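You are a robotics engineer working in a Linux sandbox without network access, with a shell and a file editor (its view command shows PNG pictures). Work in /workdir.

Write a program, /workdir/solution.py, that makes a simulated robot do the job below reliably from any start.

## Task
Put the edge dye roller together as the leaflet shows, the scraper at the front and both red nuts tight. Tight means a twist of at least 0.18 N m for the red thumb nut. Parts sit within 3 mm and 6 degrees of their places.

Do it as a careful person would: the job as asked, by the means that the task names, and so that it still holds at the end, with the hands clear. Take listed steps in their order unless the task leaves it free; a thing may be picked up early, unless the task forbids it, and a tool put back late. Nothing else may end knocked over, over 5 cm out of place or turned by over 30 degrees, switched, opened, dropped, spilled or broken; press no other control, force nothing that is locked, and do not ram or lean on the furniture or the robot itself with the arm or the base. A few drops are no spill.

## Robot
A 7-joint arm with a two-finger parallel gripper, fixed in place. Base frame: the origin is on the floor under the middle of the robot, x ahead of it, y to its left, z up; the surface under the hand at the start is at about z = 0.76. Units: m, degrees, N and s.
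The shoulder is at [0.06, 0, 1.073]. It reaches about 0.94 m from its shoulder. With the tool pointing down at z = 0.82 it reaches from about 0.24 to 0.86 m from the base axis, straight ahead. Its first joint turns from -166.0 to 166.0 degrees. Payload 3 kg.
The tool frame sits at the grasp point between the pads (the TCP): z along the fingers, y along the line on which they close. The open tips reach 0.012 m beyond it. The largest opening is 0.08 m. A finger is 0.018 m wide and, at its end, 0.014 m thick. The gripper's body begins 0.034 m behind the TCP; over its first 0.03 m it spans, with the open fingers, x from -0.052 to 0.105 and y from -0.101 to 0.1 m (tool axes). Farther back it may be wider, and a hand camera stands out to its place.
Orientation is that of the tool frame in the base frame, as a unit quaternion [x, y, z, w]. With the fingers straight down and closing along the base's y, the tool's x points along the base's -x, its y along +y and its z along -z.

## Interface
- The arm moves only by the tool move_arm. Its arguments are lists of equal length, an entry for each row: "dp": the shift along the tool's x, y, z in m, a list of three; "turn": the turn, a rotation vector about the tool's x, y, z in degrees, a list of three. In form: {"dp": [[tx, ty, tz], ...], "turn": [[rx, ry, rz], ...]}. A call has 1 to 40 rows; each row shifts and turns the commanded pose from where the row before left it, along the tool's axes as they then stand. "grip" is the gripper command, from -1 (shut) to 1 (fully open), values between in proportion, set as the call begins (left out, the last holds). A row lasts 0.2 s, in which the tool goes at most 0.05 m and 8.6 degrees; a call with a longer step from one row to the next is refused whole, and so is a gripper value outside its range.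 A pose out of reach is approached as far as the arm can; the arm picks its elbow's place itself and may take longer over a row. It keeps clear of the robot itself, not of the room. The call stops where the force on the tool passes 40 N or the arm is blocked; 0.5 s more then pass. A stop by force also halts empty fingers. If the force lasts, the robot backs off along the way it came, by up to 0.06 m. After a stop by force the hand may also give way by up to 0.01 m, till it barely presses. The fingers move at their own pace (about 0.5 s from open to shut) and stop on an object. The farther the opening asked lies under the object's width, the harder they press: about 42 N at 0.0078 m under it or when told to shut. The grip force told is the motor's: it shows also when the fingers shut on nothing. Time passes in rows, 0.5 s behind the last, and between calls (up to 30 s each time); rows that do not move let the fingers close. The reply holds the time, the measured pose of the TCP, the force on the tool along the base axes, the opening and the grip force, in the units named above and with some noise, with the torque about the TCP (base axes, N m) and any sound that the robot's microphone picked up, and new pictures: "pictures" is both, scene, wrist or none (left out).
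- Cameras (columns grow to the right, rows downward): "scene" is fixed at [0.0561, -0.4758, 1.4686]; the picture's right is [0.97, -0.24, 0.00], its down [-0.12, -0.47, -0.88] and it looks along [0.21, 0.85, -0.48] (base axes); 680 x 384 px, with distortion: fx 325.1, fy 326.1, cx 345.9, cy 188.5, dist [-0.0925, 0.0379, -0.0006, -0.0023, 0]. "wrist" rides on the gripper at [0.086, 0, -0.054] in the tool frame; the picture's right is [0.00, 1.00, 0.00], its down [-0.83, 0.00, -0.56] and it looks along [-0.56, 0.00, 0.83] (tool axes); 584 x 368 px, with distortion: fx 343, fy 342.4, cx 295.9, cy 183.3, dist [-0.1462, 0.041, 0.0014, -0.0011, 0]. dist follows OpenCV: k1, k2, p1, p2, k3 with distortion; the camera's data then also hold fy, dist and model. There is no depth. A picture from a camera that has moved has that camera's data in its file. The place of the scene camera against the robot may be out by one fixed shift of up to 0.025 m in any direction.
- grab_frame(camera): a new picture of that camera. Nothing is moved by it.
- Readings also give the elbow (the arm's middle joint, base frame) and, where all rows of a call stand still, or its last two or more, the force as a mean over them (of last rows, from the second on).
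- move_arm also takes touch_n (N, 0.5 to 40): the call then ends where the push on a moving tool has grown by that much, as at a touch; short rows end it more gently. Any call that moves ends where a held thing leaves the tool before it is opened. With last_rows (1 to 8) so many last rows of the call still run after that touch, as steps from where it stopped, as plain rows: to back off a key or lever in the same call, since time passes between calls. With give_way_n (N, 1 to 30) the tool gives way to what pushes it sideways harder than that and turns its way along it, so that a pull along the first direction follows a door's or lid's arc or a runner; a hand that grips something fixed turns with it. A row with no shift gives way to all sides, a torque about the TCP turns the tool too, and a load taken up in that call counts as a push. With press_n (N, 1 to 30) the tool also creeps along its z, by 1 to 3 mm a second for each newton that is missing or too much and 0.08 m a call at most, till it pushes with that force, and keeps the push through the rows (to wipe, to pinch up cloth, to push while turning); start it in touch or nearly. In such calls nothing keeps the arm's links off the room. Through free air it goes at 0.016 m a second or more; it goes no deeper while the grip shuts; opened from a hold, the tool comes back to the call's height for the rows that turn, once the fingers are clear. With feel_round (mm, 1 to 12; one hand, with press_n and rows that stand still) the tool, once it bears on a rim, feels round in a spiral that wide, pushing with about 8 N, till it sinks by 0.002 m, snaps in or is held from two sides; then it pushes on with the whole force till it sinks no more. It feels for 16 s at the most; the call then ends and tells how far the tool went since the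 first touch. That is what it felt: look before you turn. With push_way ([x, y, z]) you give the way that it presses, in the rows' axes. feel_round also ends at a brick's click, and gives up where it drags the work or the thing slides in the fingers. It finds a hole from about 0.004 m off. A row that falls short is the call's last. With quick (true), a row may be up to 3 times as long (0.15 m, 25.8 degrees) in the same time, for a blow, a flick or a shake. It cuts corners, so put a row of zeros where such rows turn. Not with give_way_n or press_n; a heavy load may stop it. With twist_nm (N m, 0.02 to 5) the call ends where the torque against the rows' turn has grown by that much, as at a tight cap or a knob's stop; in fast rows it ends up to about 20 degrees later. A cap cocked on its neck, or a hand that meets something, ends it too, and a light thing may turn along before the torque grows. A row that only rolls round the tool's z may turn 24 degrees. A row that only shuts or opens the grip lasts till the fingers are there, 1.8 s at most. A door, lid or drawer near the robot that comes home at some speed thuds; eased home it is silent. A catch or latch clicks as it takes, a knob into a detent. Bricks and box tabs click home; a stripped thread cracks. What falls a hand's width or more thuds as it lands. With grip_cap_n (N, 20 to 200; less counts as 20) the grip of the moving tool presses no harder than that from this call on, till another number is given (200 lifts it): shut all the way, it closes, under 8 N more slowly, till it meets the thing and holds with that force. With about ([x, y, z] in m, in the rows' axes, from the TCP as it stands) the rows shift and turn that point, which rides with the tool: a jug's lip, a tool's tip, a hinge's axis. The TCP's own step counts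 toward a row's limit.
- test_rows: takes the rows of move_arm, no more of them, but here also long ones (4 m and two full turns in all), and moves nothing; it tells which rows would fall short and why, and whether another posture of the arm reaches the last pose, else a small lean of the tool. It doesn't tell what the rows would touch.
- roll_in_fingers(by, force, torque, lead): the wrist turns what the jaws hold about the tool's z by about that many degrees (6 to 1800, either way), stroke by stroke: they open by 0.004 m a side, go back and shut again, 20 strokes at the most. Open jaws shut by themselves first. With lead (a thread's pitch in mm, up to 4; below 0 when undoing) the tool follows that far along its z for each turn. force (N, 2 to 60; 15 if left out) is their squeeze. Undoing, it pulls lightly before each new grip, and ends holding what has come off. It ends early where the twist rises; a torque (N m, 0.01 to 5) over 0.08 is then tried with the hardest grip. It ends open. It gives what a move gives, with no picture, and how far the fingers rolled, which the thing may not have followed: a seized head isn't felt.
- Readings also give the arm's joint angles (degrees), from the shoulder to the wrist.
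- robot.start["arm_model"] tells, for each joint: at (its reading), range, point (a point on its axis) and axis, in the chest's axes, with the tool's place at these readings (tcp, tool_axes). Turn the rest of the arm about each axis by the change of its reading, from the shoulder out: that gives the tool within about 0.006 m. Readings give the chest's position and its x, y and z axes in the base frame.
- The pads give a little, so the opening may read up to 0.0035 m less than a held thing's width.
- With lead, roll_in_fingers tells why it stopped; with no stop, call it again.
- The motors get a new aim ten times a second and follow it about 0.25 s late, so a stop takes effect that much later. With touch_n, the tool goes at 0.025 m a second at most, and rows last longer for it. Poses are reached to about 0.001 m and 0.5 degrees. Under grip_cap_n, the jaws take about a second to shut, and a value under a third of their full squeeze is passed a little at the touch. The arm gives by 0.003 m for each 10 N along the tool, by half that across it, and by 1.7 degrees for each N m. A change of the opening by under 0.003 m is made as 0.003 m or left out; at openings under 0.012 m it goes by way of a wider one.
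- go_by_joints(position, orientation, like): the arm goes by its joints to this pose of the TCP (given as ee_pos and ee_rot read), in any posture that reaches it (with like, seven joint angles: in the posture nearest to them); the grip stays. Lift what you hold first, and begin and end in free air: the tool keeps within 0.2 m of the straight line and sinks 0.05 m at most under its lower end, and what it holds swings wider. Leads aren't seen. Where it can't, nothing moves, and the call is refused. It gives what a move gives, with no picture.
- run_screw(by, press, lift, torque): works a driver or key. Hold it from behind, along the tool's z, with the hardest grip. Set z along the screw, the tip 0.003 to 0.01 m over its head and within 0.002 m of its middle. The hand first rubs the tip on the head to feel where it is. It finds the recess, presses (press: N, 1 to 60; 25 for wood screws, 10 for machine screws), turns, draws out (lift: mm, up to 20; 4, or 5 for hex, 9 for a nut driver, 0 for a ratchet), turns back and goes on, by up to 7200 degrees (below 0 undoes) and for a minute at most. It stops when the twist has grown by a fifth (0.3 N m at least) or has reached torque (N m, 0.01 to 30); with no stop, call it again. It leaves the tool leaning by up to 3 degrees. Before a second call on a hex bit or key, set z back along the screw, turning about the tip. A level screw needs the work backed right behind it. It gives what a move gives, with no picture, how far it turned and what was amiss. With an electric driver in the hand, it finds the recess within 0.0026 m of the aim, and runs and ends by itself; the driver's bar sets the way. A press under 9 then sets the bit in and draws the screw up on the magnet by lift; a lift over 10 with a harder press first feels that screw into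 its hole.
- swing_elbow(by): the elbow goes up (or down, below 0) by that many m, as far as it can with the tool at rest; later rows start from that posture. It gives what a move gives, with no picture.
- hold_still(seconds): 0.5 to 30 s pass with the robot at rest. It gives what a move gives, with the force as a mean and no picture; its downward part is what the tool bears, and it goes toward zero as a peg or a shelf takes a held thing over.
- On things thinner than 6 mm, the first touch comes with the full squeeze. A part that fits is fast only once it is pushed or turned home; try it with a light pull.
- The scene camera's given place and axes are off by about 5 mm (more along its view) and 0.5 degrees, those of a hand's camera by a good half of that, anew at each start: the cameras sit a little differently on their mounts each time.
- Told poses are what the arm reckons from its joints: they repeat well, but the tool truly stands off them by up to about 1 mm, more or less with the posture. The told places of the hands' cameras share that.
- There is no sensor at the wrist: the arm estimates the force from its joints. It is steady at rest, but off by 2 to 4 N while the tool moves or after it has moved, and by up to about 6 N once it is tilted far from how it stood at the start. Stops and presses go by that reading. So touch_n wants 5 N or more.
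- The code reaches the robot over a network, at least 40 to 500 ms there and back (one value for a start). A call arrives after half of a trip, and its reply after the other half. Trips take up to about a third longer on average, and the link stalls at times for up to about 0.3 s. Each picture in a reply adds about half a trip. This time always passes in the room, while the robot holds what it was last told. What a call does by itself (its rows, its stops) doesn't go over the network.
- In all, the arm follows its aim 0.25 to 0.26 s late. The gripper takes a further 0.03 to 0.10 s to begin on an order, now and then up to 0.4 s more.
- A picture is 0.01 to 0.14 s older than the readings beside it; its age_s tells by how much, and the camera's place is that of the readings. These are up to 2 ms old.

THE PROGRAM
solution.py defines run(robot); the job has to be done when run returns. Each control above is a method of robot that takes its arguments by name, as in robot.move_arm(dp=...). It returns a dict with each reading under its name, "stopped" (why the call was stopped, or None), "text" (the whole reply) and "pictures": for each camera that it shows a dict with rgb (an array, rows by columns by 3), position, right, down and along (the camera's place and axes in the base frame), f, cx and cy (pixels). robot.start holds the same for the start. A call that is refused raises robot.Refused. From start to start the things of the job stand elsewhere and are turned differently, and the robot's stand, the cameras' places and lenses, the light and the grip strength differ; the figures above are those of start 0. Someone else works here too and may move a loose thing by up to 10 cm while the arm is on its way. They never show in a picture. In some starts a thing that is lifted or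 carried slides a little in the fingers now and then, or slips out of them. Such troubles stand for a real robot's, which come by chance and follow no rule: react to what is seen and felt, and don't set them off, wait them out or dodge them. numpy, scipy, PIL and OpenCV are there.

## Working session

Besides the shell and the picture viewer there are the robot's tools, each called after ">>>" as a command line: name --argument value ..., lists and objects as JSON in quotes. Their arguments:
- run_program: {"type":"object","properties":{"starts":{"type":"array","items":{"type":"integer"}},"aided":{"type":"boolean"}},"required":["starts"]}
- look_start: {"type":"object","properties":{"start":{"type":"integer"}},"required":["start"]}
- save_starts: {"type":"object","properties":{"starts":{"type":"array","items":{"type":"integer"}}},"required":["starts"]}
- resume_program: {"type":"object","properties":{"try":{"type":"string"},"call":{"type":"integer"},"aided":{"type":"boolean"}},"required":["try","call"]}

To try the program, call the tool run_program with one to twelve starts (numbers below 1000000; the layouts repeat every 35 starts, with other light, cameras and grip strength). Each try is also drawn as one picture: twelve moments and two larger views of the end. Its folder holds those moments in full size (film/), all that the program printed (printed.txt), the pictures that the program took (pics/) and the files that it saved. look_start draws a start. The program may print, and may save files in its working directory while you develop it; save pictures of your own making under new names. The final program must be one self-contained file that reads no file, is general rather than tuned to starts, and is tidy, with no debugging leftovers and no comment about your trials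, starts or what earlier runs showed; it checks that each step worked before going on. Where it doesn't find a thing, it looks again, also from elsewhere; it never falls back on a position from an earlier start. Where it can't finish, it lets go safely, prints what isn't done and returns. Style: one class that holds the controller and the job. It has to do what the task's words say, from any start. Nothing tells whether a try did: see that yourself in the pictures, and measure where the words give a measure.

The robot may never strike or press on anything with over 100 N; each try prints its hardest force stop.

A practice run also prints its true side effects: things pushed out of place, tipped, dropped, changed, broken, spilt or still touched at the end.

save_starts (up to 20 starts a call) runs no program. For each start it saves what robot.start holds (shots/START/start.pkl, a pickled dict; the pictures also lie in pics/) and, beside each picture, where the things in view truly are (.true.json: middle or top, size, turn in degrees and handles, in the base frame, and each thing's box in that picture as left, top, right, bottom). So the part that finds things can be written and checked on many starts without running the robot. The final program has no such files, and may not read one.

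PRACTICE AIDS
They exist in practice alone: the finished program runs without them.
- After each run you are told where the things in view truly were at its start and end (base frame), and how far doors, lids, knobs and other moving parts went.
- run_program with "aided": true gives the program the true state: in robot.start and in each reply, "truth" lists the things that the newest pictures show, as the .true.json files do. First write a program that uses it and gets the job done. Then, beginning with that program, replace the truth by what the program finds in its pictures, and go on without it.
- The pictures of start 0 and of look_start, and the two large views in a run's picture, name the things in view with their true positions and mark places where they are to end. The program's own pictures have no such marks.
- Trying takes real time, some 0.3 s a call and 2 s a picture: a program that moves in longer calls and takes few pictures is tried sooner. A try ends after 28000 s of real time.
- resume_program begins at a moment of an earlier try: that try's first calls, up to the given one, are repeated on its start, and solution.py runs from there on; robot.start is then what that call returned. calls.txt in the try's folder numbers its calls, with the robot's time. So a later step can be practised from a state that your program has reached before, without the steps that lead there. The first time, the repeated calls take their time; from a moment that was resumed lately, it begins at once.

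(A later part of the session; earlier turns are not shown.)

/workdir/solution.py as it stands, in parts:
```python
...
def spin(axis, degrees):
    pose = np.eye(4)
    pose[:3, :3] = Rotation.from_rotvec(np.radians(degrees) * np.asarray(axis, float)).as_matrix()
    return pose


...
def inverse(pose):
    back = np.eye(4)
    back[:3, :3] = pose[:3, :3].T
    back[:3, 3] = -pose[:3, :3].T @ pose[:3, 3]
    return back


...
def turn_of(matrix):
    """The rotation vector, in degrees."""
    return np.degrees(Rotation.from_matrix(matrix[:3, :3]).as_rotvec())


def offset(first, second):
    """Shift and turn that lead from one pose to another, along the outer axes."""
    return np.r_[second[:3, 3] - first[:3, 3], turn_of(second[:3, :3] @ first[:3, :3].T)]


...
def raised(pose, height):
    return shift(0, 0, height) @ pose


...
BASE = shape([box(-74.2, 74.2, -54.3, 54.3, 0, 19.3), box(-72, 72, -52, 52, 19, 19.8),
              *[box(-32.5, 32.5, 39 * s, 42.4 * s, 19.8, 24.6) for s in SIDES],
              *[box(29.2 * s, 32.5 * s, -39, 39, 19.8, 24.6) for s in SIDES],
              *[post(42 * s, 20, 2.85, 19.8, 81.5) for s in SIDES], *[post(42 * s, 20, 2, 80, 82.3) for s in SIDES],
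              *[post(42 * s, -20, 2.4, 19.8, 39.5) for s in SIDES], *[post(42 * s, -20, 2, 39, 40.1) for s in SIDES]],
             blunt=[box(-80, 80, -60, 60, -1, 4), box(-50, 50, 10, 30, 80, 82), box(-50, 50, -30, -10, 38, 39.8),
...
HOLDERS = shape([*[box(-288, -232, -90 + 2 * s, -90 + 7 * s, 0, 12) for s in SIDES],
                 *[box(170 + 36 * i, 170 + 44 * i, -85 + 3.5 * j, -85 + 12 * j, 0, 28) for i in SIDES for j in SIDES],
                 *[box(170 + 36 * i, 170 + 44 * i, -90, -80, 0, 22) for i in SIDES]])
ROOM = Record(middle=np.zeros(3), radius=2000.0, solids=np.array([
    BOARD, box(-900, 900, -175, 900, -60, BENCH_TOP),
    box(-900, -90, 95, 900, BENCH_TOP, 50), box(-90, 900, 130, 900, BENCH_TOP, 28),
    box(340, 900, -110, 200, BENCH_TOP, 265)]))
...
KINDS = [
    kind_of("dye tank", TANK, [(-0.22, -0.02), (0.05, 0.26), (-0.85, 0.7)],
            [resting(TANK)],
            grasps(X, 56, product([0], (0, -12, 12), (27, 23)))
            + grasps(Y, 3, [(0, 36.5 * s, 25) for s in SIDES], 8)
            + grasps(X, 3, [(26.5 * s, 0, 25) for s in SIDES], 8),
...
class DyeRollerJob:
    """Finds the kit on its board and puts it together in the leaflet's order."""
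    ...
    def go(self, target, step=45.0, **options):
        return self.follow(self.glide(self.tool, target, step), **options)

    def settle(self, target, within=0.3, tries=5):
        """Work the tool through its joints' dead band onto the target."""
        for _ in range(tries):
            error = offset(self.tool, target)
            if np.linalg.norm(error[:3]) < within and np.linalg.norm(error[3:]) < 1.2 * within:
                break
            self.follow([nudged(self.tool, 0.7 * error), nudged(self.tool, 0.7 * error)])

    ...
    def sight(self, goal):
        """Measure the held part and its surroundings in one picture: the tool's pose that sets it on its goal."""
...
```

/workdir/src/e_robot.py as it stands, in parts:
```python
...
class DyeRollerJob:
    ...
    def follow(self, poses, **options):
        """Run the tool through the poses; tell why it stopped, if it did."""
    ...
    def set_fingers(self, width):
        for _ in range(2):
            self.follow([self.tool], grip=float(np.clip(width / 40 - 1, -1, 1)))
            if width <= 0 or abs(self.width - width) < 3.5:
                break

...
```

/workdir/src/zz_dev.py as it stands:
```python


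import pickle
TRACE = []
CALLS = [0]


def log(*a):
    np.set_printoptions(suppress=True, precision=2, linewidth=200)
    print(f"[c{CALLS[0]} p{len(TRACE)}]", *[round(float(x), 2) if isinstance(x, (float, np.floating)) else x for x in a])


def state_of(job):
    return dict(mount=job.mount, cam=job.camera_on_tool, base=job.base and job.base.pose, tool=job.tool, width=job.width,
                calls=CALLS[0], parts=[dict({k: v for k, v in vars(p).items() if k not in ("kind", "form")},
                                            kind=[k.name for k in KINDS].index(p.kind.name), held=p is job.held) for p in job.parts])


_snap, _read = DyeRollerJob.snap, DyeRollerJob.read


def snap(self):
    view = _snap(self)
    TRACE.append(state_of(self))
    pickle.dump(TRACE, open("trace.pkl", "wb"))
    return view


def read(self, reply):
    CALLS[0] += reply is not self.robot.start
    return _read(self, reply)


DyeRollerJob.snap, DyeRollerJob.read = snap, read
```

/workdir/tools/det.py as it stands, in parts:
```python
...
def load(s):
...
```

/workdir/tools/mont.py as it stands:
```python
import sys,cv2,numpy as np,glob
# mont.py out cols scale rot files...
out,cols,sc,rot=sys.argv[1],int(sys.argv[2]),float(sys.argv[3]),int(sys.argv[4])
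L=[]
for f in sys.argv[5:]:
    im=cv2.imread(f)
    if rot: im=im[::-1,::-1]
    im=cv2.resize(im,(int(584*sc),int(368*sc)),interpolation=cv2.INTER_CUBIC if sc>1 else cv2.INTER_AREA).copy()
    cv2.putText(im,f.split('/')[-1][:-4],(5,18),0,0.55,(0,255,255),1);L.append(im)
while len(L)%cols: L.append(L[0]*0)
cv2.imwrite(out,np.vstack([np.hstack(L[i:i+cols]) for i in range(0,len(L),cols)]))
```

>>> run_program --starts '[0]' --aided true

```text
start 0: the program ran to its end; ended at 456 s after 254 calls; force stops 0; side effects: dr nut0 is still touched; picture: runs/013_start0/film.png
truly, at the start (base frame, m): dye tank middle [0.36, 0.613, 0.784], turned -19.0 degrees; orange scraper middle [0.323, 0.521, 0.788], turned -45.0 degrees; bearing block middle [0.264, 0.52, 0.791], turned -121.0 degrees; bearing block middle [0.366, 0.455, 0.791], turned 68.0 degrees; brass roller middle [0.631, 0.221, 0.794], turned -45.0 degrees; fence plate middle [0.705, 0.295, 0.777], turned -45.0 degrees; red thumb nut middle [0.702, 0.158, 0.781], turned -121.0 degrees; red thumb nut middle [0.776, 0.217, 0.781], turned -45.0 degrees; dye roller board middle [0.549, 0.38, 0.778], turned -45.0 degrees; dye roller base middle [0.571, 0.401, 0.81], turned -45.0 degrees
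truly, at the end (base frame, m): dye tank middle [0.571, 0.401, 0.804], turned -45.0 degrees; orange scraper middle [0.554, 0.383, 0.812], turned -46.0 degrees; bearing block middle [0.601, 0.371, 0.811], turned 135.0 degrees; bearing block middle [0.541, 0.431, 0.811], turned 135.0 degrees; brass roller middle [0.571, 0.402, 0.825], turned -45.0 degrees; fence plate middle [0.57, 0.401, 0.841], turned -45.0 degrees; red thumb nut middle [0.556, 0.444, 0.87], turned -106.0 degrees; red thumb nut middle [0.776, 0.217, 0.781], turned -45.0 degrees; dye roller base middle [0.571, 0.401, 0.81], turned -45.0 degrees; dye roller board middle [0.549, 0.38, 0.778], turned -45.0 degrees; cobbler's hammer middle [0.882, 0.443, 0.774], turned -84.0 degrees; suede shoulder bag middle [0.595, 0.825, 0.788]; blue pounding board middle [0.7, 0.82, 0.765], turned -42.0 degrees
2  0.01  0.12  0.06]
[c148 p44] gripped 13.2 41.9 [1.6 1.4 1. ]
[c151 p45] sight bearing block q [0.74 0.56] hand [-0.02 -0.25  0.21 -0.47 -0.15 -0.6 ] base [ 0.09 -0.29 -0.17 -0.03  0.03  0.08]
[c151 p45]   error [ 0.81  0.07 -1.51 -0.55  0.05 -0.59]
[c155 p46] sight bearing block q [0.74 0.59] hand [ 0.01  0.06 -0.03 -0.01 -0.01  0.05] base [ 0.09 -0.32 -0.02 -0.03  0.01  0.05]
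[c155 p46]   error [-0.01  0.3  -0.14  0.16 -0.11  0.16]
[c161 p46]   lowered [ 0.61  0.6  -0.26  0.07 -0.17  0.2 ] [ 0.  -0.3  2.9]
[c169 p50] inspect roller [0.61 0.61] [-0.2  -0.11  0.74  0.06  0.06 -0.25]
[c169 p50] plan roller 7.26 [2.76 9.1 ] 34 [   0.      0.     19.5   127.28 -127.28    0.  ]
[c172 p51] refit roller 0.56 [ 0.33  0.08 -0.51  0.01  0.01 -0.02]
[c176 p52] gripped 15.8 42.2 [ 2.2 -0.8  0. ]
[c179 p53] sight roller q [0.64 0.57] hand [ 0.62 -0.2  -0.31  0.02 -0.    0.11] base [ 0.44  0.51 -0.6   0.06 -0.    0.12]
[c179 p53]   error [ 1.48  0.22 -1.36 -0.05 -0.08  0.16]
[c185 p54] sight roller q [0.65 0.57] hand [ 0.    0.02 -0.01 -0.01 -0.    0.  ] base [ 0.59  0.5  -0.44  0.06  0.01  0.14]
[c185 p54]   error [ 0.17 -0.2   0.39 -0.2   0.25  0.36]
[c191 p54]   lowered [ 0.43 -0.1   0.41 -0.04  0.02  0.11] [1.6 0.1 0. ]
[c199 p58] inspect fence plate [0.75 0.57] [ 0.04 -0.36 -0.13  0.18 -0.41  0.01]
[c199 p58] plan fence plate 14.6 [2.19 9.53] 67 [ 17.9   0.   15.  180.    0.    0. ]
[c202 p59] refit fence plate 0.55 [-0.71  0.4  -0.16 -0.09  0.14 -0.09]
[c209 p60] gripped 59.6 42.2 [ 1.7 -1.  -0.7]
[c212 p61] sight fence plate q [0.12 0.59] hand [ 0.27 -0.28 -0.46  0.1   0.62 -0.16] base [-0.53  0.41 -0.67 -0.    0.01  0.23]
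[c212 p61]   error [-1.87 -0.57 -1.83  0.36  0.35  0.08]
[c218 p62] sight fence plate q [0.05 0.64] hand [-0.3   0.19  0.12 -0.06 -0.34  0.08] base [-0.94  0.47 -0.39 -0.02 -0.    0.12]
[c218 p62]   error [-0.07  0.01  0.41  0.07 -0.41  0.02]
[c224 p62]   lowered [ 0.07  0.19  0.09  0.07 -0.15 -0.02] [ 0.3 -1.5  0.3]
[c232 p66] inspect thumb nut [0.74 0.74] [-0.48 -0.32  1.25 -0.41  0.28  2.38]
[c232 p66] plan thumb nut 3.18 [ 9.07 11.6 ] 45.6 [  0.    0.   23.5   0.  180.    0. ]
[c235 p67] refit thumb nut 0.71 [ 0.09 -0.06 -0.59  0.57  0.06 -0.04]
[c239 p68] gripped 26.4 41.8 [0.  0.1 0. ]
[c242 p69] sight thumb nut q [0.6  0.66] hand [-0.73  0.3  -0.8  -0.17  0.13  0.  ] base [ 0.51 -0.56 -0.73  0.   -0.02 -0.06]
[c248 p70] sight thumb nut q [0.56 0.65] hand [-0.04  0.01  0.03  0.02 -0.02 -0.  ] base [ 0.9  -0.59 -0.54  0.02  0.01 -0.04]
```

```bash
cd /workdir; cut -c1-200 runs/013_start0/printed.txt | sed -n 10,42p; python tools/mont.py view/a.png 4 0.85 1 $(ls runs/013_start0/pics/*_wrist.png | tail -n 28)
```

```text
[c22 p11] inspect dye tank [0.72 0.64] [-0.13 -0.1   0.19 -0.32  0.59  0.18]
[c22 p11] plan dye tank 9.76 [9.   4.59] 74 [   0.     -0.42   29.97 -123.13  123.13    8.61]
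[c25 p12] refit dye tank 0.71 [ 0.12  0.08 -0.2  -0.07 -0.   -0.02]
[c29 p13] gripped 55.2 41.7 [ 2.   0.3 -0.1]
[c32 p14] sight dye tank q [0.66 0.49] hand [ 0.8  -0.2   0.04 -0.    0.27  0.02] base [ 0.25  0.77 -0.56 -0.06 -0.07  0.01]
[c32 p14]   error [-0.42 -0.06  1.29  0.04 -0.62 -0.19]
[c38 p15] sight dye tank q [0.65 0.49] hand [-0.03  0.03  0.03  0.01  0.    0.01] base [ 0.57  0.52 -0.63  0.05  0.04  0.1 ]
[c38 p15]   error [ 0.45  0.17 -0.25  0.31 -0.03 -0.1 ]
[c44 p15]    stopped: stopped in row 7: the force on the tool changed by as much as was aske [-0.3  1.   0.7]
[c44 p15]   lowered [ 0.15 -0.17  3.15  0.09 -0.05  0.12] [-0.3  1.   0.7]
[c47 p17] sight dye tank q [0.66 0.48] hand [-0.06 -0.04 -0.03 -0.03 -0.08  0.03] base [ 0.46  0.47 -0.67  0.   -0.02  0.09]
[c47 p17]   error [-0.13  0.32 -0.14 -0.32 -0.28  0.24]
[c53 p17]    stopped: stopped in row 7: the force on the tool changed by as much as was aske [ 0.3 -1.2  0.4]
[c53 p17]   lowered [-0.07 -0.32  0.64  0.22 -0.15  0.25] [ 0.3 -1.2  0.4]
[c61 p21] inspect scraper [0.61 0.61] [-0.4   0.03  1.8   0.69  0.36 -0.22]
[c61 p21] plan scraper 6.71 [6.58 4.  ] 21 [  0.   0.  43. 180.   0.   0.]
[c64 p22] refit scraper 0.67 [ 0.12 -1.    0.02 -0.74  0.75 -0.34]
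[c71 p23] gripped 1.6 42.5 [ 0.7 -0.7  0.6]
[c74 p24] sight scraper q [0.71 0.6 ] hand [-1.45  0.54  1.1  -0.39  0.   -0.72] base [-0.42  0.36 -0.53 -0.05  0.03 -0.07]
[c74 p24]   error [ 0.01 -1.75  0.26  0.12  0.04 -0.89]
[c80 p25] sight scraper q [0.71 0.57] hand [-0.79 -0.    0.7   0.17 -1.3  -0.19] base [-0.61  0.52 -0.72 -0.09  0.08  0.  ]
[c80 p25]   error [-0.47  0.68  0.03 -0.96 -0.71 -0.52]
[c86 p26] sight scraper q [0.72 0.56] hand [-0.38 -0.04  0.49  0.05 -0.12 -0.04] base [-0.6   0.49 -0.69 -0.06  0.05  0.01]
[c86 p26]   error [ 0.57 -1.01  0.39  0.14 -0.03 -0.06]
[c92 p26]   lowered [ 0.13  0.31  1.41  0.48  0.02 -0.04] [-1.9 -0.7  3.8]
[c100 p30] inspect bearing block [0.74 0.74] [  -0.27    0.25    0.45   -0.19   -0.12 -179.52]
[c100 p30] plan bearing block 6.24 [9.1 4. ] 32 [  0.    18.    46.   127.28 127.28   0.  ]
[c103 p31] refit bearing block 0.75 [-0.66 -0.04 -0.33  0.08  0.02 -0.16]
[c107 p32] gripped 13.2 41.4 [ 1.5  0.  -0.2]
[c110 p33] sight bearing block q [0.69 0.63] hand [-0.47  0.26 -0.81 -1.11 -0.48  0.15] base [-0.32 -0.28 -0.4   0.05  0.04  0.01]
[c110 p33]   error [-0.75 -1.87 -0.79  1.31  0.52  0.04]
[c116 p34] sight bearing block q [0.68 0.62] hand [ 0.13 -0.04 -0.14  0.03 -0.08 -0.  ] base [-0.36 -0.14 -0.59  0.06  0.01 -0.02]
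[c116 p34]   error [ 0.17 -0.12 -0.44  0.47  0.15  0.01]
```

View /workdir/view/a.png

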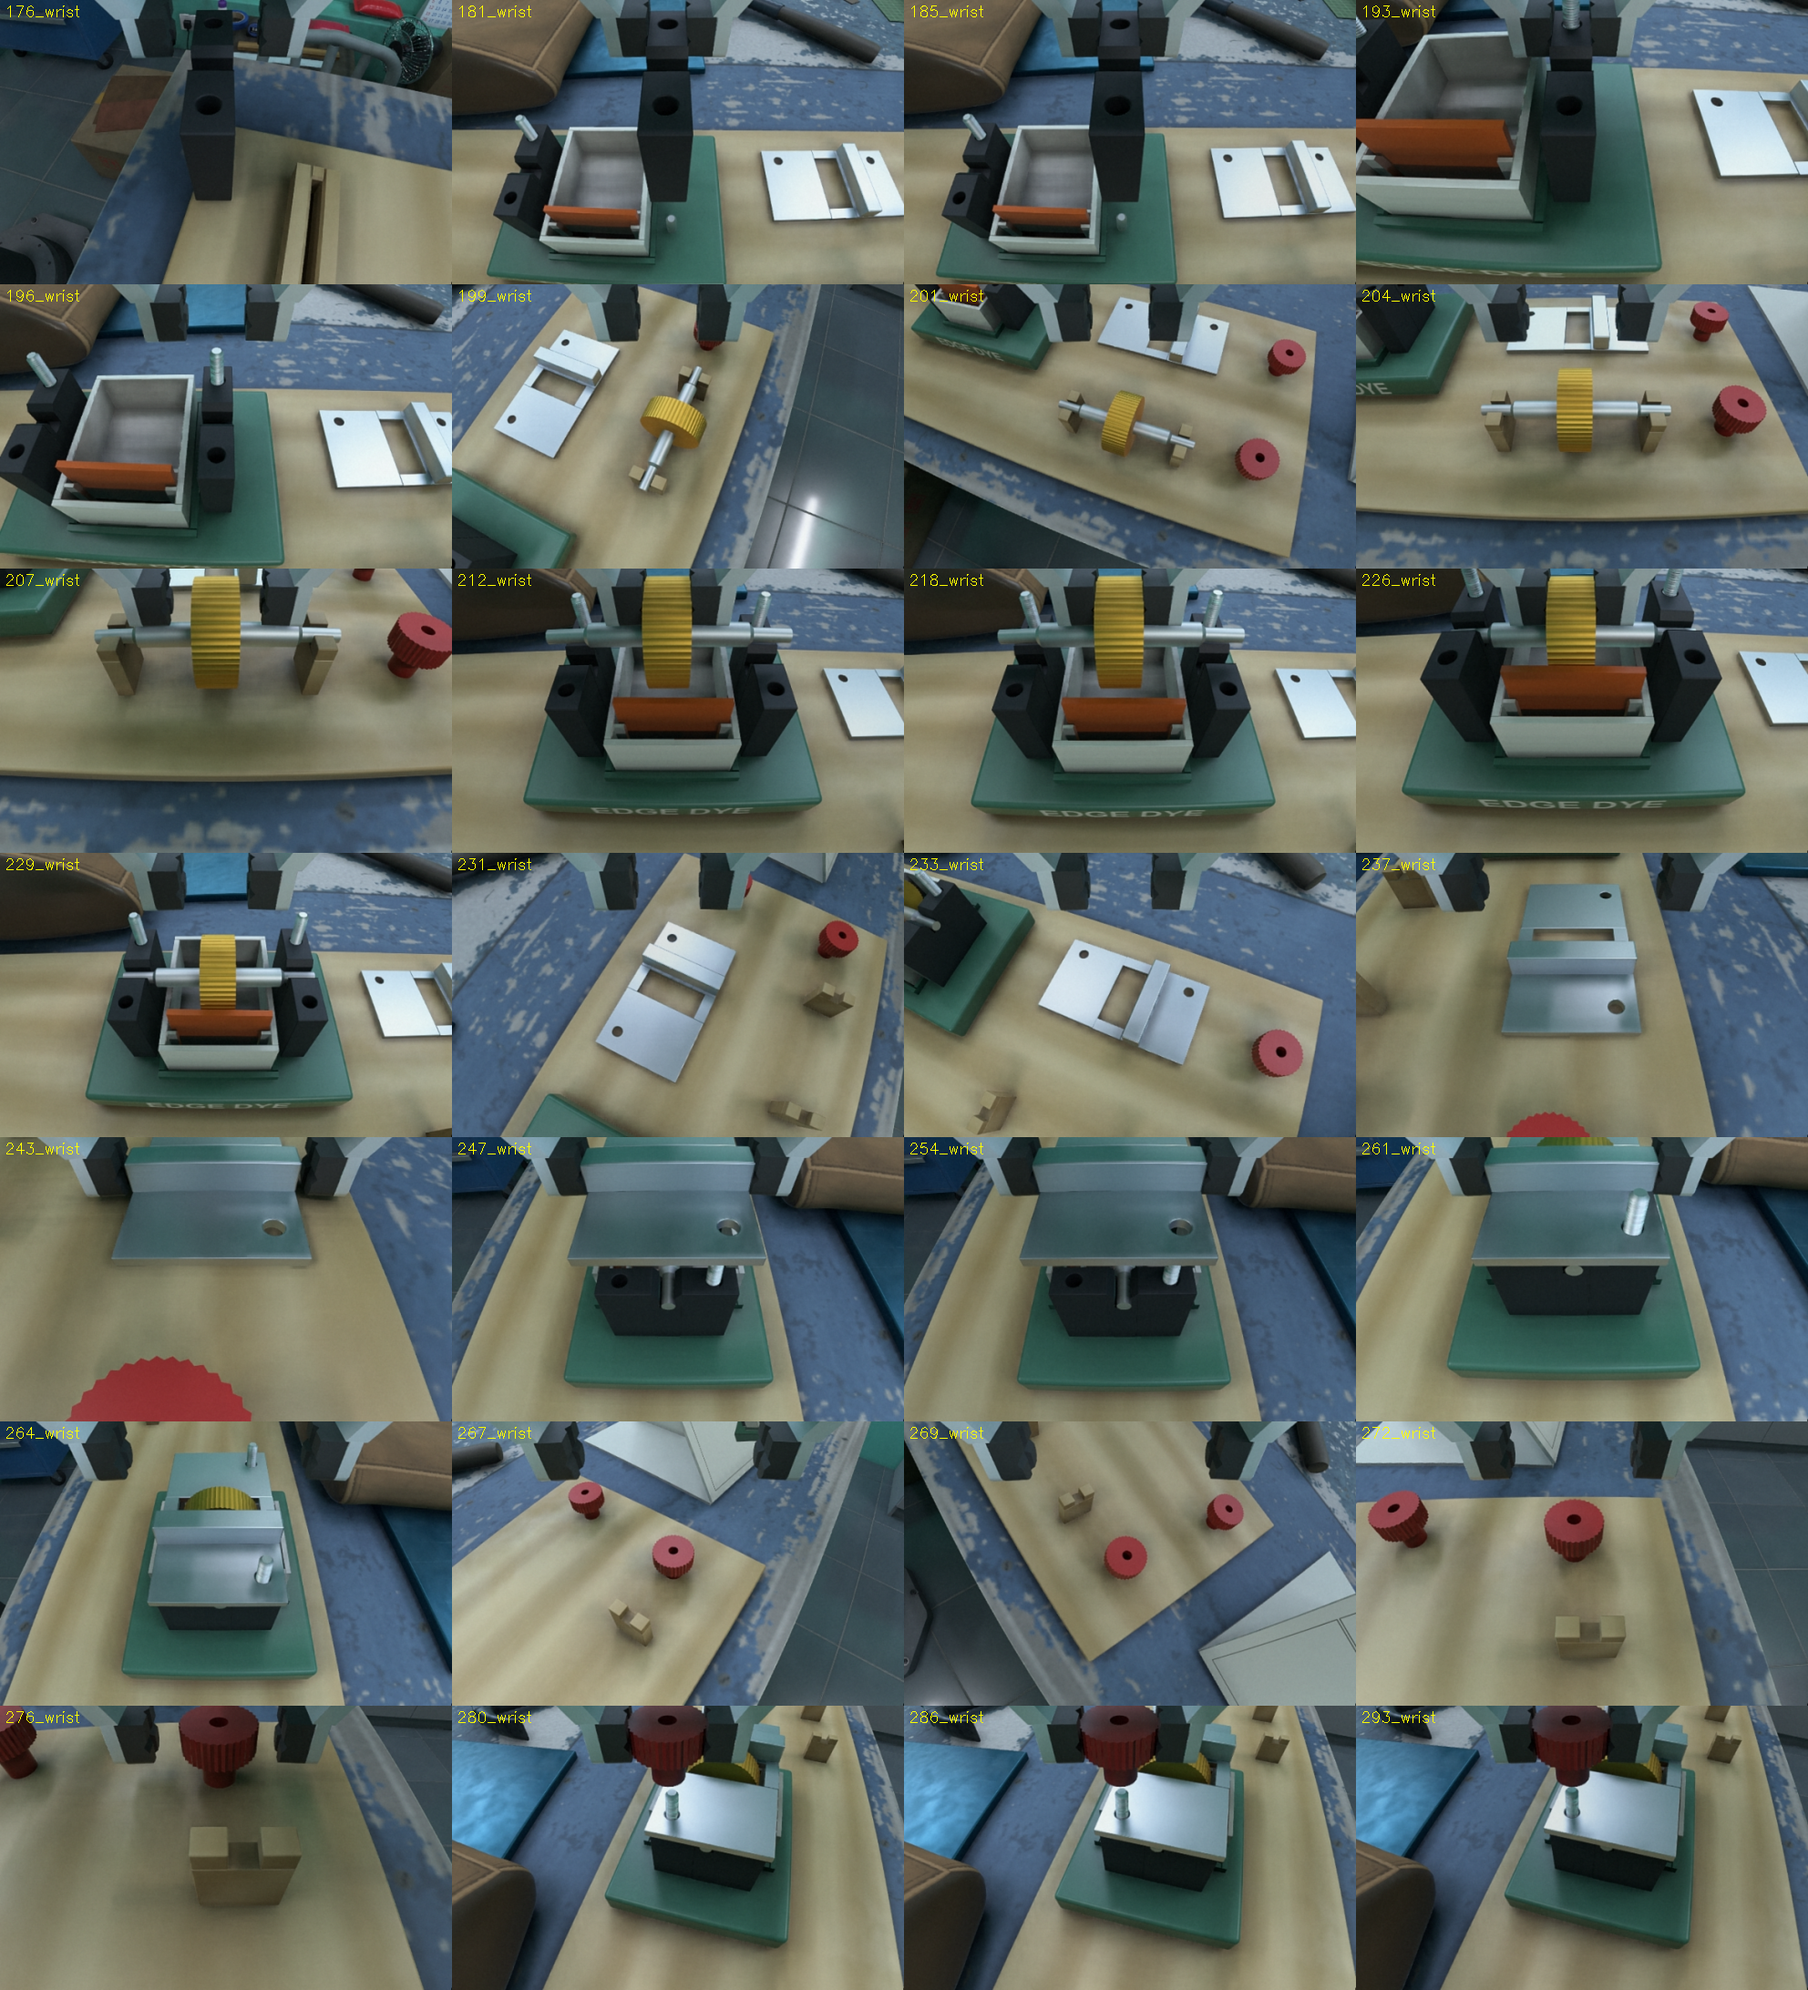

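```bash
cd /workdir
mkdir -p exp; cat > build.sh <<'EOF'
cat /workdir/src/*.py $1 > /workdir/solution.py
EOF
cat >> src/zz_dev.py <<'EOF'


def restore(robot, folder, index=-1, layout=0):
    """Dev only: the job as it stood at one picture of an earlier try."""
    now = robot.start
    start = pickle.load(open(f"/workdir/shots/{layout}/start.pkl", "rb"))
    job = DyeRollerJob(Record(start=start))
    job.robot = robot
    state = pickle.load(open(f"/workdir/runs/{folder}/trace.pkl", "rb"))[index]
    job.mount, job.camera_on_tool, job.camera_samples = state["mount"], state["cam"], 30
    job.base = Record(form=BASE, pose=state["base"])
    job.fixtures = [job.base] + [Record(form=form, pose=job.base.pose) for form in (HOLDERS, ROOM)]
    for entry in state["parts"]:
        kind = KINDS[entry["kind"]]
        part = Record(**dict(entry, kind=kind, form=kind.form))
        job.parts.append(part)
        if entry["held"]:
            job.held = part
    job.tool, job.width = state["tool"], state["width"]
    if now is not None:
        job.read(now)
    CALLS[0] = state["calls"]
    return job
EOF
cat > exp/n1.py <<'EOF'


def run(robot):
    job = restore(robot, "013_start0")
    seat = job.base.pose @ KINDS[5].seats[0]
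    part = job.held
    part.pose = job.tool @ part.in_hand
    goal = seat @ spin(Z, turn_of(inverse(seat) @ part.pose)[2])
    target = job.sight(goal)
    job.settle(raised(target, 22))
    job.go(raised(target, 5), 1, touch_n=6)
    log("touch", offset(target, job.tool), job.force, job.reply["text"])
    job.snap()
    for k in range(4):
        r = robot.roll_in_fingers(by=360, force=15, torque=0.25, lead=1.0)
        job.read(r)
        log("rolled", offset(target, job.tool), job.force, job.width, r["text"])
        log({k: v for k, v in r.items() if k not in ("text", "pictures", "truth")})
        job.snap()
        log([t for t in job.reply.get("truth", []) if "nut" in t["name"]])
EOF
sh build.sh exp/n1.py
```

```text
(no output)
```

>>> resume_program --try "runs/013_start0" --call 254 --aided true

```text
start 0: the program ran to its end; ended at 582 s after 16 calls; force stops 0; side effects: none; picture: runs/014_start0/film.png
truly, at the start (base frame, m): dye tank middle [0.36, 0.613, 0.784], turned -19.0 degrees; orange scraper middle [0.323, 0.521, 0.788], turned -45.0 degrees; bearing block middle [0.264, 0.52, 0.791], turned -121.0 degrees; bearing block middle [0.366, 0.455, 0.791], turned 68.0 degrees; brass roller middle [0.631, 0.221, 0.794], turned -45.0 degrees; fence plate middle [0.705, 0.295, 0.777], turned -45.0 degrees; red thumb nut middle [0.702, 0.158, 0.781], turned -121.0 degrees; red thumb nut middle [0.776, 0.217, 0.781], turned -45.0 degrees; dye roller board middle [0.549, 0.38, 0.778], turned -45.0 degrees; dye roller base middle [0.571, 0.401, 0.81], turned -45.0 degrees
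truly, at the end (base frame, m): dye tank middle [0.571, 0.401, 0.804], turned -45.0 degrees; orange scraper middle [0.554, 0.383, 0.812], turned -46.0 degrees; bearing block middle [0.601, 0.371, 0.811], turned 135.0 degrees; bearing block middle [0.541, 0.431, 0.811], turned 135.0 degrees; brass roller middle [0.572, 0.401, 0.825], turned -45.0 degrees; fence plate middle [0.57, 0.401, 0.841], turned -45.0 degrees; red thumb nut middle [0.555, 0.445, 0.852], turned -105.0 degrees; red thumb nut middle [0.776, 0.217, 0.781], turned -45.0 degrees; dye roller base middle [0.571, 0.401, 0.81], turned -45.0 degrees; dye roller board middle [0.55, 0.38, 0.778], turned -45.0 degrees; cobbler's hammer middle [0.882, 0.443, 0.774], turned -84.0 degrees; suede shoulder bag middle [0.595, 0.825, 0.788]; blue pounding board middle [0.7, 0.82, 0.765], turned -42.0 degrees; type holder middle [0.646, 0.477, 0.441], turned -45.0 degrees
15]
ee_rot: [0.261, 0.965, -0.004, -0.001]
wrist_force: [0.4, 0.5, -0.1]
mean force: [0.36, 0.55, -0.18]
torque: [-0.05, 0.0, -0.12]
gripper_width: 0.0414
grip_force: 0.0
joint angles: [42.4, 34.3, -0.6, 99.8, 0.3, 46.4, 72.0]
elbow: [0.2421, 0.1659, 1.287]
chest position: [0.0, 0.0, 1.0729]
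chest axes: [[1.0, 0.0, 0.0], [0.0, 1.0, 0.0], [0.0, 0.0, 1.0]]
fingers rolled: 360.0
strokes: 3
[c267 p4] {'stopped': None, 't': 551.8, 'ee_pos': [0.5555, 0.4445, 0.8715], 'ee_rot': [0.261, 0.965, -0.004, -0.001], 'wrist_force': [0.4, 0.5, -0.1], 'mean force': [0.36, 0.55, -0.18], 'torque': [-0.05, 0.0, -0.12], 'gripper_width': 0.0414, 'grip_force': 0.0, 'joint angles': [42.4, 34.3, -0.6, 99.8, 0.3, 46.4, 72.0], 'elbow': [0.2421, 0.1659, 1.287], 'chest position': [0.0, 0.0, 1.0729], 'chest axes': [[1.0, 0.0, 0.0], [0.0, 1.0, 0.0], [0.0, 0.0, 1.0]], 'fingers rolled': 360.0, 'strokes': 3}
[c268 p5] [{'name': 'red thumb nut', 'centre': [0.555, 0.445, 0.853], 'size': [0.028, 0.028, 0.025], 'yaw': -105.0, 'tilt': 0, 'foot_top_z': [0.84, 0.865]}, {'name': 'red thumb nut', 'centre': [0.776, 0.217, 0.781], 'size': [0.028, 0.028, 0.025], 'yaw': -45.0, 'tilt': 0, 'foot_top_z': [0.769, 0.794]}]
[c269 p5] rolled [-0.75  0.53 10.27 -0.18  0.49 -0.42] [ 2.9 -0.4  0.8] 41.4 t: 581.1
ee_pos: [0.5551, 0.4447, 0.8705]
ee_rot: [0.261, 0.965, -0.003, -0.001]
wrist_force: [2.9, -0.4, 0.8]
mean force: [2.89, -0.41, 0.69]
torque: [0.05, 0.24, -0.14]
gripper_width: 0.0414
grip_force: 0.1
joint angles: [42.1, 34.4, -0.2, 99.9, -0.1, 46.1, 72.4]
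elbow: [0.2431, 0.165, 1.2871]
chest position: [0.0, 0.0, 1.0729]
chest axes: [[1.0, 0.0, 0.0], [0.0, 1.0, 0.0], [0.0, 0.0, 1.0]]
fingers rolled: 360.0
strokes: 3
[c269 p5] {'stopped': None, 't': 581.1, 'ee_pos': [0.5551, 0.4447, 0.8705], 'ee_rot': [0.261, 0.965, -0.003, -0.001], 'wrist_force': [2.9, -0.4, 0.8], 'mean force': [2.89, -0.41, 0.69], 'torque': [0.05, 0.24, -0.14], 'gripper_width': 0.0414, 'grip_force': 0.1, 'joint angles': [42.1, 34.4, -0.2, 99.9, -0.1, 46.1, 72.4], 'elbow': [0.2431, 0.165, 1.2871], 'chest position': [0.0, 0.0, 1.0729], 'chest axes': [[1.0, 0.0, 0.0], [0.0, 1.0, 0.0], [0.0, 0.0, 1.0]], 'fingers rolled': 360.0, 'strokes': 3}
[c270 p6] [{'name': 'red thumb nut', 'centre': [0.555, 0.445, 0.852], 'size': [0.028, 0.028, 0.025], 'yaw': -105.0, 'tilt': 0, 'foot_top_z': [0.839, 0.864]}, {'name': 'red thumb nut', 'centre': [0.776, 0.217, 0.781], 'size': [0.028, 0.028, 0.025], 'yaw': -45.0, 'tilt': 0, 'foot_top_z': [0.769, 0.794]}]
```

```bash
cd /workdir; grep -v "^ee_\|^wrist\|^mean\|^joint\|^elbow\|^chest\|^gri" runs/014_start0/printed.txt | cut -c1-260; python tools/mont.py view/a.png 3 1 1 $(ls runs/014_start0/pics/*_wrist.png | tail -n 6)
```

```text
[c255 p1] sight thumb nut q [0.58 0.64] hand [ 0.08  0.04 -0.02 -0.02  0.02  0.  ] base [ 0.79 -0.46 -0.46  0.02  0.02 -0.03]
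[c261 p1]    stopped: stopped in row 13: the force on the tool changed by as much as was ask [ 1.2 -0.4  0.3]
[c261 p1] touch [ 0.45 -0.27 14.37 -0.14 -0.24  0.05] [ 1.2 -0.4  0.3] t: 465.4
torque: [0.05, 0.13, -0.05]
stopped in row 13: the force on the tool changed by as much as was asked; the commanded pose now lies on the row's line, as far along as the tool got
[c263 p2] rolled [-0.55  0.53 13.67 -0.25 -0.21 -0.17] [ 2.2 -0.8 -0.6] 41.4 t: 493.6
torque: [0.14, 0.15, -0.11]
fingers rolled: 360.0
strokes: 3
[c263 p2] {'stopped': None, 't': 493.6, 'ee_pos': [0.5553, 0.4447, 0.8739], 'ee_rot': [0.259, 0.966, -0.002, 0.005], 'wrist_force': [2.2, -0.8, -0.6], 'mean force': [2.08, -0.74, -0.63], 'torque': [0.14, 0.15, -0.11], 'gripper_width': 0.0414, 'grip_force': 0.0
[c264 p3] [{'name': 'red thumb nut', 'centre': [0.555, 0.445, 0.855], 'size': [0.028, 0.028, 0.025], 'yaw': -105.0, 'tilt': 0, 'foot_top_z': [0.842, 0.867]}, {'name': 'red thumb nut', 'centre': [0.776, 0.217, 0.781], 'size': [0.028, 0.028, 0.025], 'yaw': -45.0
[c265 p3] rolled [-0.65  0.53 12.37 -0.27  0.15 -0.17] [ 1.6 -0.2 -0.7] 41.4 t: 522.9
torque: [0.09, 0.08, -0.13]
fingers rolled: 360.0
strokes: 3
[c265 p3] {'stopped': None, 't': 522.9, 'ee_pos': [0.5552, 0.4447, 0.8726], 'ee_rot': [0.259, 0.966, -0.003, 0.002], 'wrist_force': [1.6, -0.2, -0.7], 'mean force': [1.57, -0.18, -0.75], 'torque': [0.09, 0.08, -0.13], 'gripper_width': 0.0414, 'grip_force': 0.1
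[c266 p4] [{'name': 'red thumb nut', 'centre': [0.555, 0.445, 0.854], 'size': [0.028, 0.028, 0.025], 'yaw': -105.0, 'tilt': 0, 'foot_top_z': [0.841, 0.866]}, {'name': 'red thumb nut', 'centre': [0.776, 0.217, 0.781], 'size': [0.028, 0.028, 0.025], 'yaw': -45.0
[c267 p4] rolled [-0.35  0.33 11.27 -0.29  0.52 -0.42] [ 0.4  0.5 -0.1] 41.4 t: 551.8
torque: [-0.05, 0.0, -0.12]
fingers rolled: 360.0
strokes: 3
[c267 p4] {'stopped': None, 't': 551.8, 'ee_pos': [0.5555, 0.4445, 0.8715], 'ee_rot': [0.261, 0.965, -0.004, -0.001], 'wrist_force': [0.4, 0.5, -0.1], 'mean force': [0.36, 0.55, -0.18], 'torque': [-0.05, 0.0, -0.12], 'gripper_width': 0.0414, 'grip_force': 0.0,
[c268 p5] [{'name': 'red thumb nut', 'centre': [0.555, 0.445, 0.853], 'size': [0.028, 0.028, 0.025], 'yaw': -105.0, 'tilt': 0, 'foot_top_z': [0.84, 0.865]}, {'name': 'red thumb nut', 'centre': [0.776, 0.217, 0.781], 'size': [0.028, 0.028, 0.025], 'yaw': -45.0,
[c269 p5] rolled [-0.75  0.53 10.27 -0.18  0.49 -0.42] [ 2.9 -0.4  0.8] 41.4 t: 581.1
torque: [0.05, 0.24, -0.14]
fingers rolled: 360.0
strokes: 3
[c269 p5] {'stopped': None, 't': 581.1, 'ee_pos': [0.5551, 0.4447, 0.8705], 'ee_rot': [0.261, 0.965, -0.003, -0.001], 'wrist_force': [2.9, -0.4, 0.8], 'mean force': [2.89, -0.41, 0.69], 'torque': [0.05, 0.24, -0.14], 'gripper_width': 0.0414, 'grip_force': 0.1,
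[c270 p6] [{'name': 'red thumb nut', 'centre': [0.555, 0.445, 0.852], 'size': [0.028, 0.028, 0.025], 'yaw': -105.0, 'tilt': 0, 'foot_top_z': [0.839, 0.864]}, {'name': 'red thumb nut', 'centre': [0.776, 0.217, 0.781], 'size': [0.028, 0.028, 0.025], 'yaw': -45.0
```

View /workdir/view/a.png

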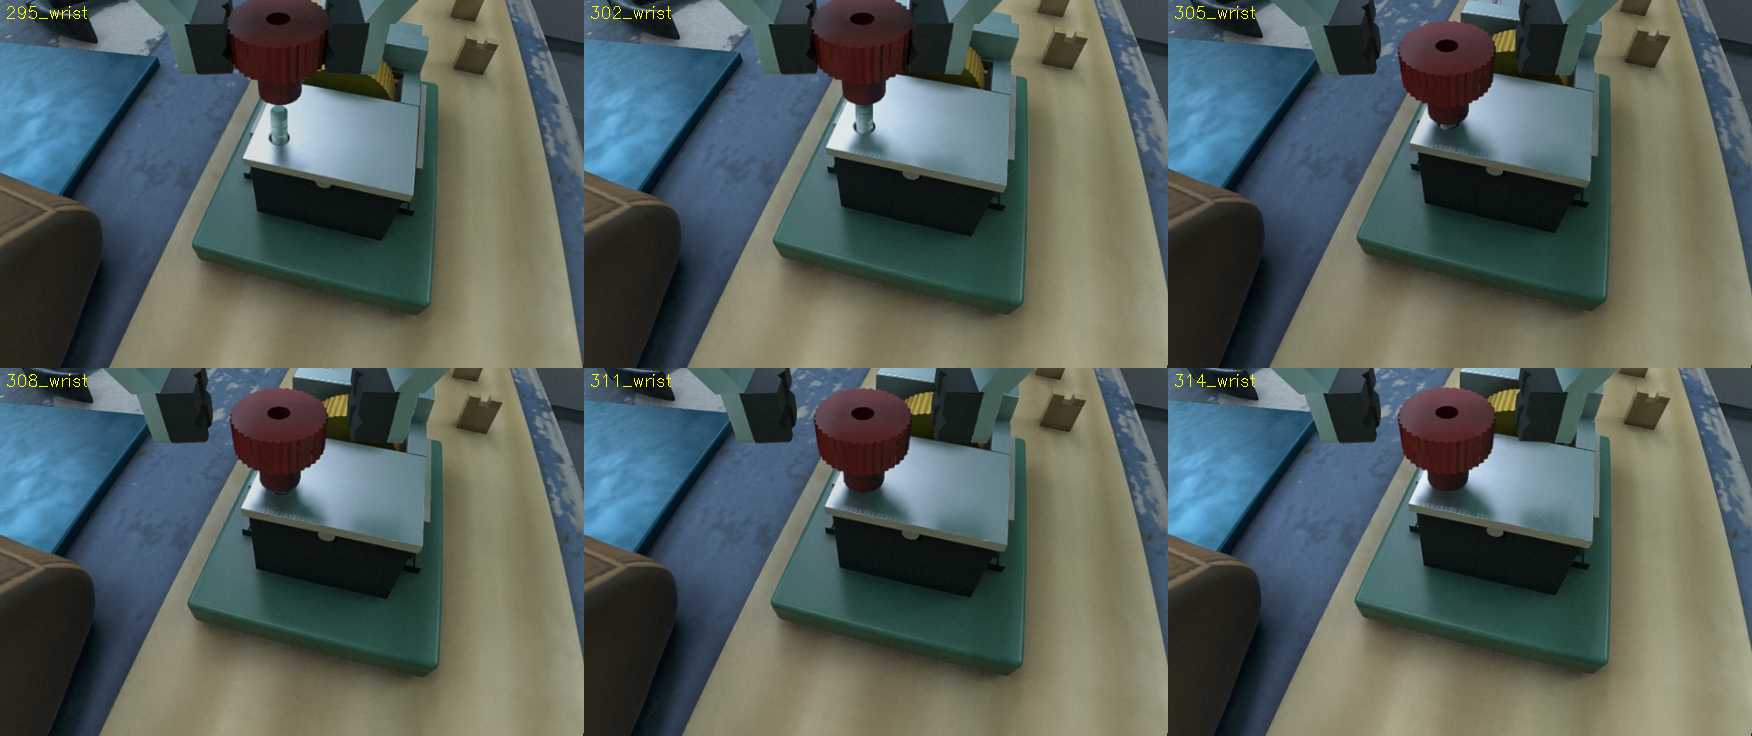

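```bash
cd /workdir
cat > exp/n2.py <<'EOF'


def brief(r):
    return " | ".join(l for l in r["text"].split("\n") if not l.startswith(("ee_", "wrist", "joint", "elbow", "chest", "truth")))


def run(robot):
    job = restore(robot, "013_start0")
    seat = job.base.pose @ KINDS[5].seats[0]
    part = job.held
    part.pose = job.tool @ part.in_hand
    goal = seat @ spin(Z, turn_of(inverse(seat) @ part.pose)[2])
    target = job.sight(goal)
    job.settle(raised(target, 22))
    job.go(raised(target, 5), 1, touch_n=6)
    log("touch", offset(target, job.tool), job.force)
    job.follow([job.tool] * 2, press_n=6, feel_round=3)
    log("felt", offset(target, job.tool), brief(job.reply))
    job.snap()
    log([t for t in job.reply.get("truth", []) if "nut" in t["name"]][0])
    for by in (1800, 720, 90):
        r = robot.roll_in_fingers(by=by, force=15, torque=0.25, lead=1.0)
        job.read(r)
        log("rolled", offset(target, job.tool), job.force, brief(r), list(r))
        job.snap()
        log([t for t in job.reply.get("truth", []) if "nut" in t["name"]][0])
    job.set_fingers(0)
    log(brief(job.reply))
    for k in range(6):
        job.follow([job.tool @ spin(Z, 1)] * 4)
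        log(brief(job.reply), job.reply["ee_rot"], job.reply["joint angles"][6])
    job.follow([job.tool], pictures="wrist")
    log([t for t in job.reply.get("truth", []) if "nut" in t["name"]][0])
    job.set_fingers(45)
    log(brief(job.reply))
EOF
sh build.sh exp/n2.py
```

```text
(no output)
```

>>> resume_program --try "runs/013_start0" --call 254 --aided true

```text
start 0: the program ran to its end; ended at 629 s after 24 calls; force stops 0; side effects: none; picture: runs/015_start0/film.png
truly, at the start (base frame, m): dye tank middle [0.36, 0.613, 0.784], turned -19.0 degrees; orange scraper middle [0.323, 0.521, 0.788], turned -45.0 degrees; bearing block middle [0.264, 0.52, 0.791], turned -121.0 degrees; bearing block middle [0.366, 0.455, 0.791], turned 68.0 degrees; brass roller middle [0.631, 0.221, 0.794], turned -45.0 degrees; fence plate middle [0.705, 0.295, 0.777], turned -45.0 degrees; red thumb nut middle [0.702, 0.158, 0.781], turned -121.0 degrees; red thumb nut middle [0.776, 0.217, 0.781], turned -45.0 degrees; dye roller board middle [0.549, 0.38, 0.778], turned -45.0 degrees; dye roller base middle [0.571, 0.401, 0.81], turned -45.0 degrees
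truly, at the end (base frame, m): dye tank middle [0.571, 0.401, 0.804], turned -45.0 degrees; orange scraper middle [0.554, 0.383, 0.812], turned -46.0 degrees; bearing block middle [0.601, 0.371, 0.811], turned 135.0 degrees; bearing block middle [0.541, 0.431, 0.811], turned 135.0 degrees; brass roller middle [0.572, 0.401, 0.825], turned -45.0 degrees; fence plate middle [0.57, 0.401, 0.841], turned -45.0 degrees; red thumb nut middle [0.555, 0.445, 0.85], turned -72.0 degrees; red thumb nut middle [0.776, 0.217, 0.781], turned -45.0 degrees; dye roller base middle [0.571, 0.401, 0.81], turned -45.0 degrees; dye roller board middle [0.549, 0.38, 0.778], turned -45.0 degrees; cobbler's hammer middle [0.882, 0.443, 0.774], turned -84.0 degrees; suede shoulder bag middle [0.595, 0.825, 0.788]; blue pounding board middle [0.7, 0.82, 0.765], turned -42.0 degrees; type holder middle [0.646, 0.477, 0.441], turned -45.0 degrees; type board middle [0.651, 0.481, 0.424], turned -45.0 degrees
ean force: [1.12, 0.91, 0.85] | torque: [-0.09, 0.09, -0.07] | gripper_width: 0.0418 | grip_force: 0.0 | fingers rolled: 720.0 | strokes: 5 ['stopped', 'text', 't', 'ee_pos', 'ee_rot', 'wrist_force', 'mean force', 'torque', 'gripper_width', 'grip_force', 'joint angles', 'elbow', 'chest position', 'chest axes', 'fingers rolled', 'strokes', 'truth', 'pictures']
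[c267 p4] {'name': 'red thumb nut', 'centre': [0.555, 0.445, 0.851], 'size': [0.028, 0.028, 0.025], 'yaw': 24.0, 'tilt': 0, 'foot_top_z': [0.838, 0.863]}
[c268 p4] rolled [ -0.03  -0.17   2.35   0.59   0.91 -21.08] [ 1.2  0.1 -0.6] t: 615.6 | mean force: [1.15, -0.02, -0.56] | torque: [-0.03, 0.04, -0.08] | gripper_width: 0.0418 | grip_force: 0.1 | fingers rolled: 90.0 | strokes: 2 ['stopped', 'text', 't', 'ee_pos', 'ee_rot', 'wrist_force', 'mean force', 'torque', 'gripper_width', 'grip_force', 'joint angles', 'elbow', 'chest position', 'chest axes', 'fingers rolled', 'strokes', 'truth', 'pictures']
[c269 p5] {'name': 'red thumb nut', 'centre': [0.555, 0.445, 0.851], 'size': [0.028, 0.028, 0.025], 'yaw': -66.0, 'tilt': 0, 'foot_top_z': [0.838, 0.863]}
[c270 p5] t: 618.1 | mean force: [1.26, 0.11, -0.53] | torque: [-0.05, 0.05, -0.08] | gripper_width: 0.0264 | grip_force: 42.2
[c271 p5] t: 619.6 | mean force: [1.05, -0.01, -0.62] | torque: [-0.08, 0.0, -0.08] | gripper_width: 0.0264 | grip_force: 42.2 [0.438, 0.899, 0.002, -0.006] 91.3
[c272 p5] t: 621.0 | mean force: [1.81, -0.28, 0.4] | torque: [0.1, 0.09, -0.08] | gripper_width: 0.0264 | grip_force: 42.0 [0.446, 0.895, 0.002, -0.006] 92.2
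[c273 p5] t: 622.5 | mean force: [0.69, 0.54, 0.56] | torque: [-0.03, -0.04, -0.03] | gripper_width: 0.0264 | grip_force: 41.8 [0.454, 0.891, 0.002, -0.006] 93.1
[c274 p5] t: 623.9 | mean force: [1.79, 0.82, 0.06] | torque: [-0.01, 0.06, -0.09] | gripper_width: 0.0264 | grip_force: 41.9 [0.462, 0.887, 0.002, -0.006] 94.0
[c275 p5] t: 625.4 | mean force: [0.68, 0.59, -0.08] | torque: [0.06, -0.08, -0.01] | gripper_width: 0.0264 | grip_force: 42.2 [0.469, 0.883, 0.002, -0.006] 94.9
[c276 p5] t: 626.8 | mean force: [0.68, 0.98, -1.18] | torque: [-0.03, -0.04, -0.08] | gripper_width: 0.0264 | grip_force: 42.4 [0.477, 0.879, 0.002, -0.006] 95.8
[c277 p5] {'name': 'red thumb nut', 'centre': [0.555, 0.445, 0.85], 'size': [0.028, 0.028, 0.025], 'yaw': -72.0, 'tilt': 0, 'foot_top_z': [0.838, 0.863]}
[c278 p5] t: 628.8 | mean force: [0.9, 0.83, -1.23] | torque: [-0.05, -0.05, -0.05] | gripper_width: 0.0444 | grip_force: 0.0
```

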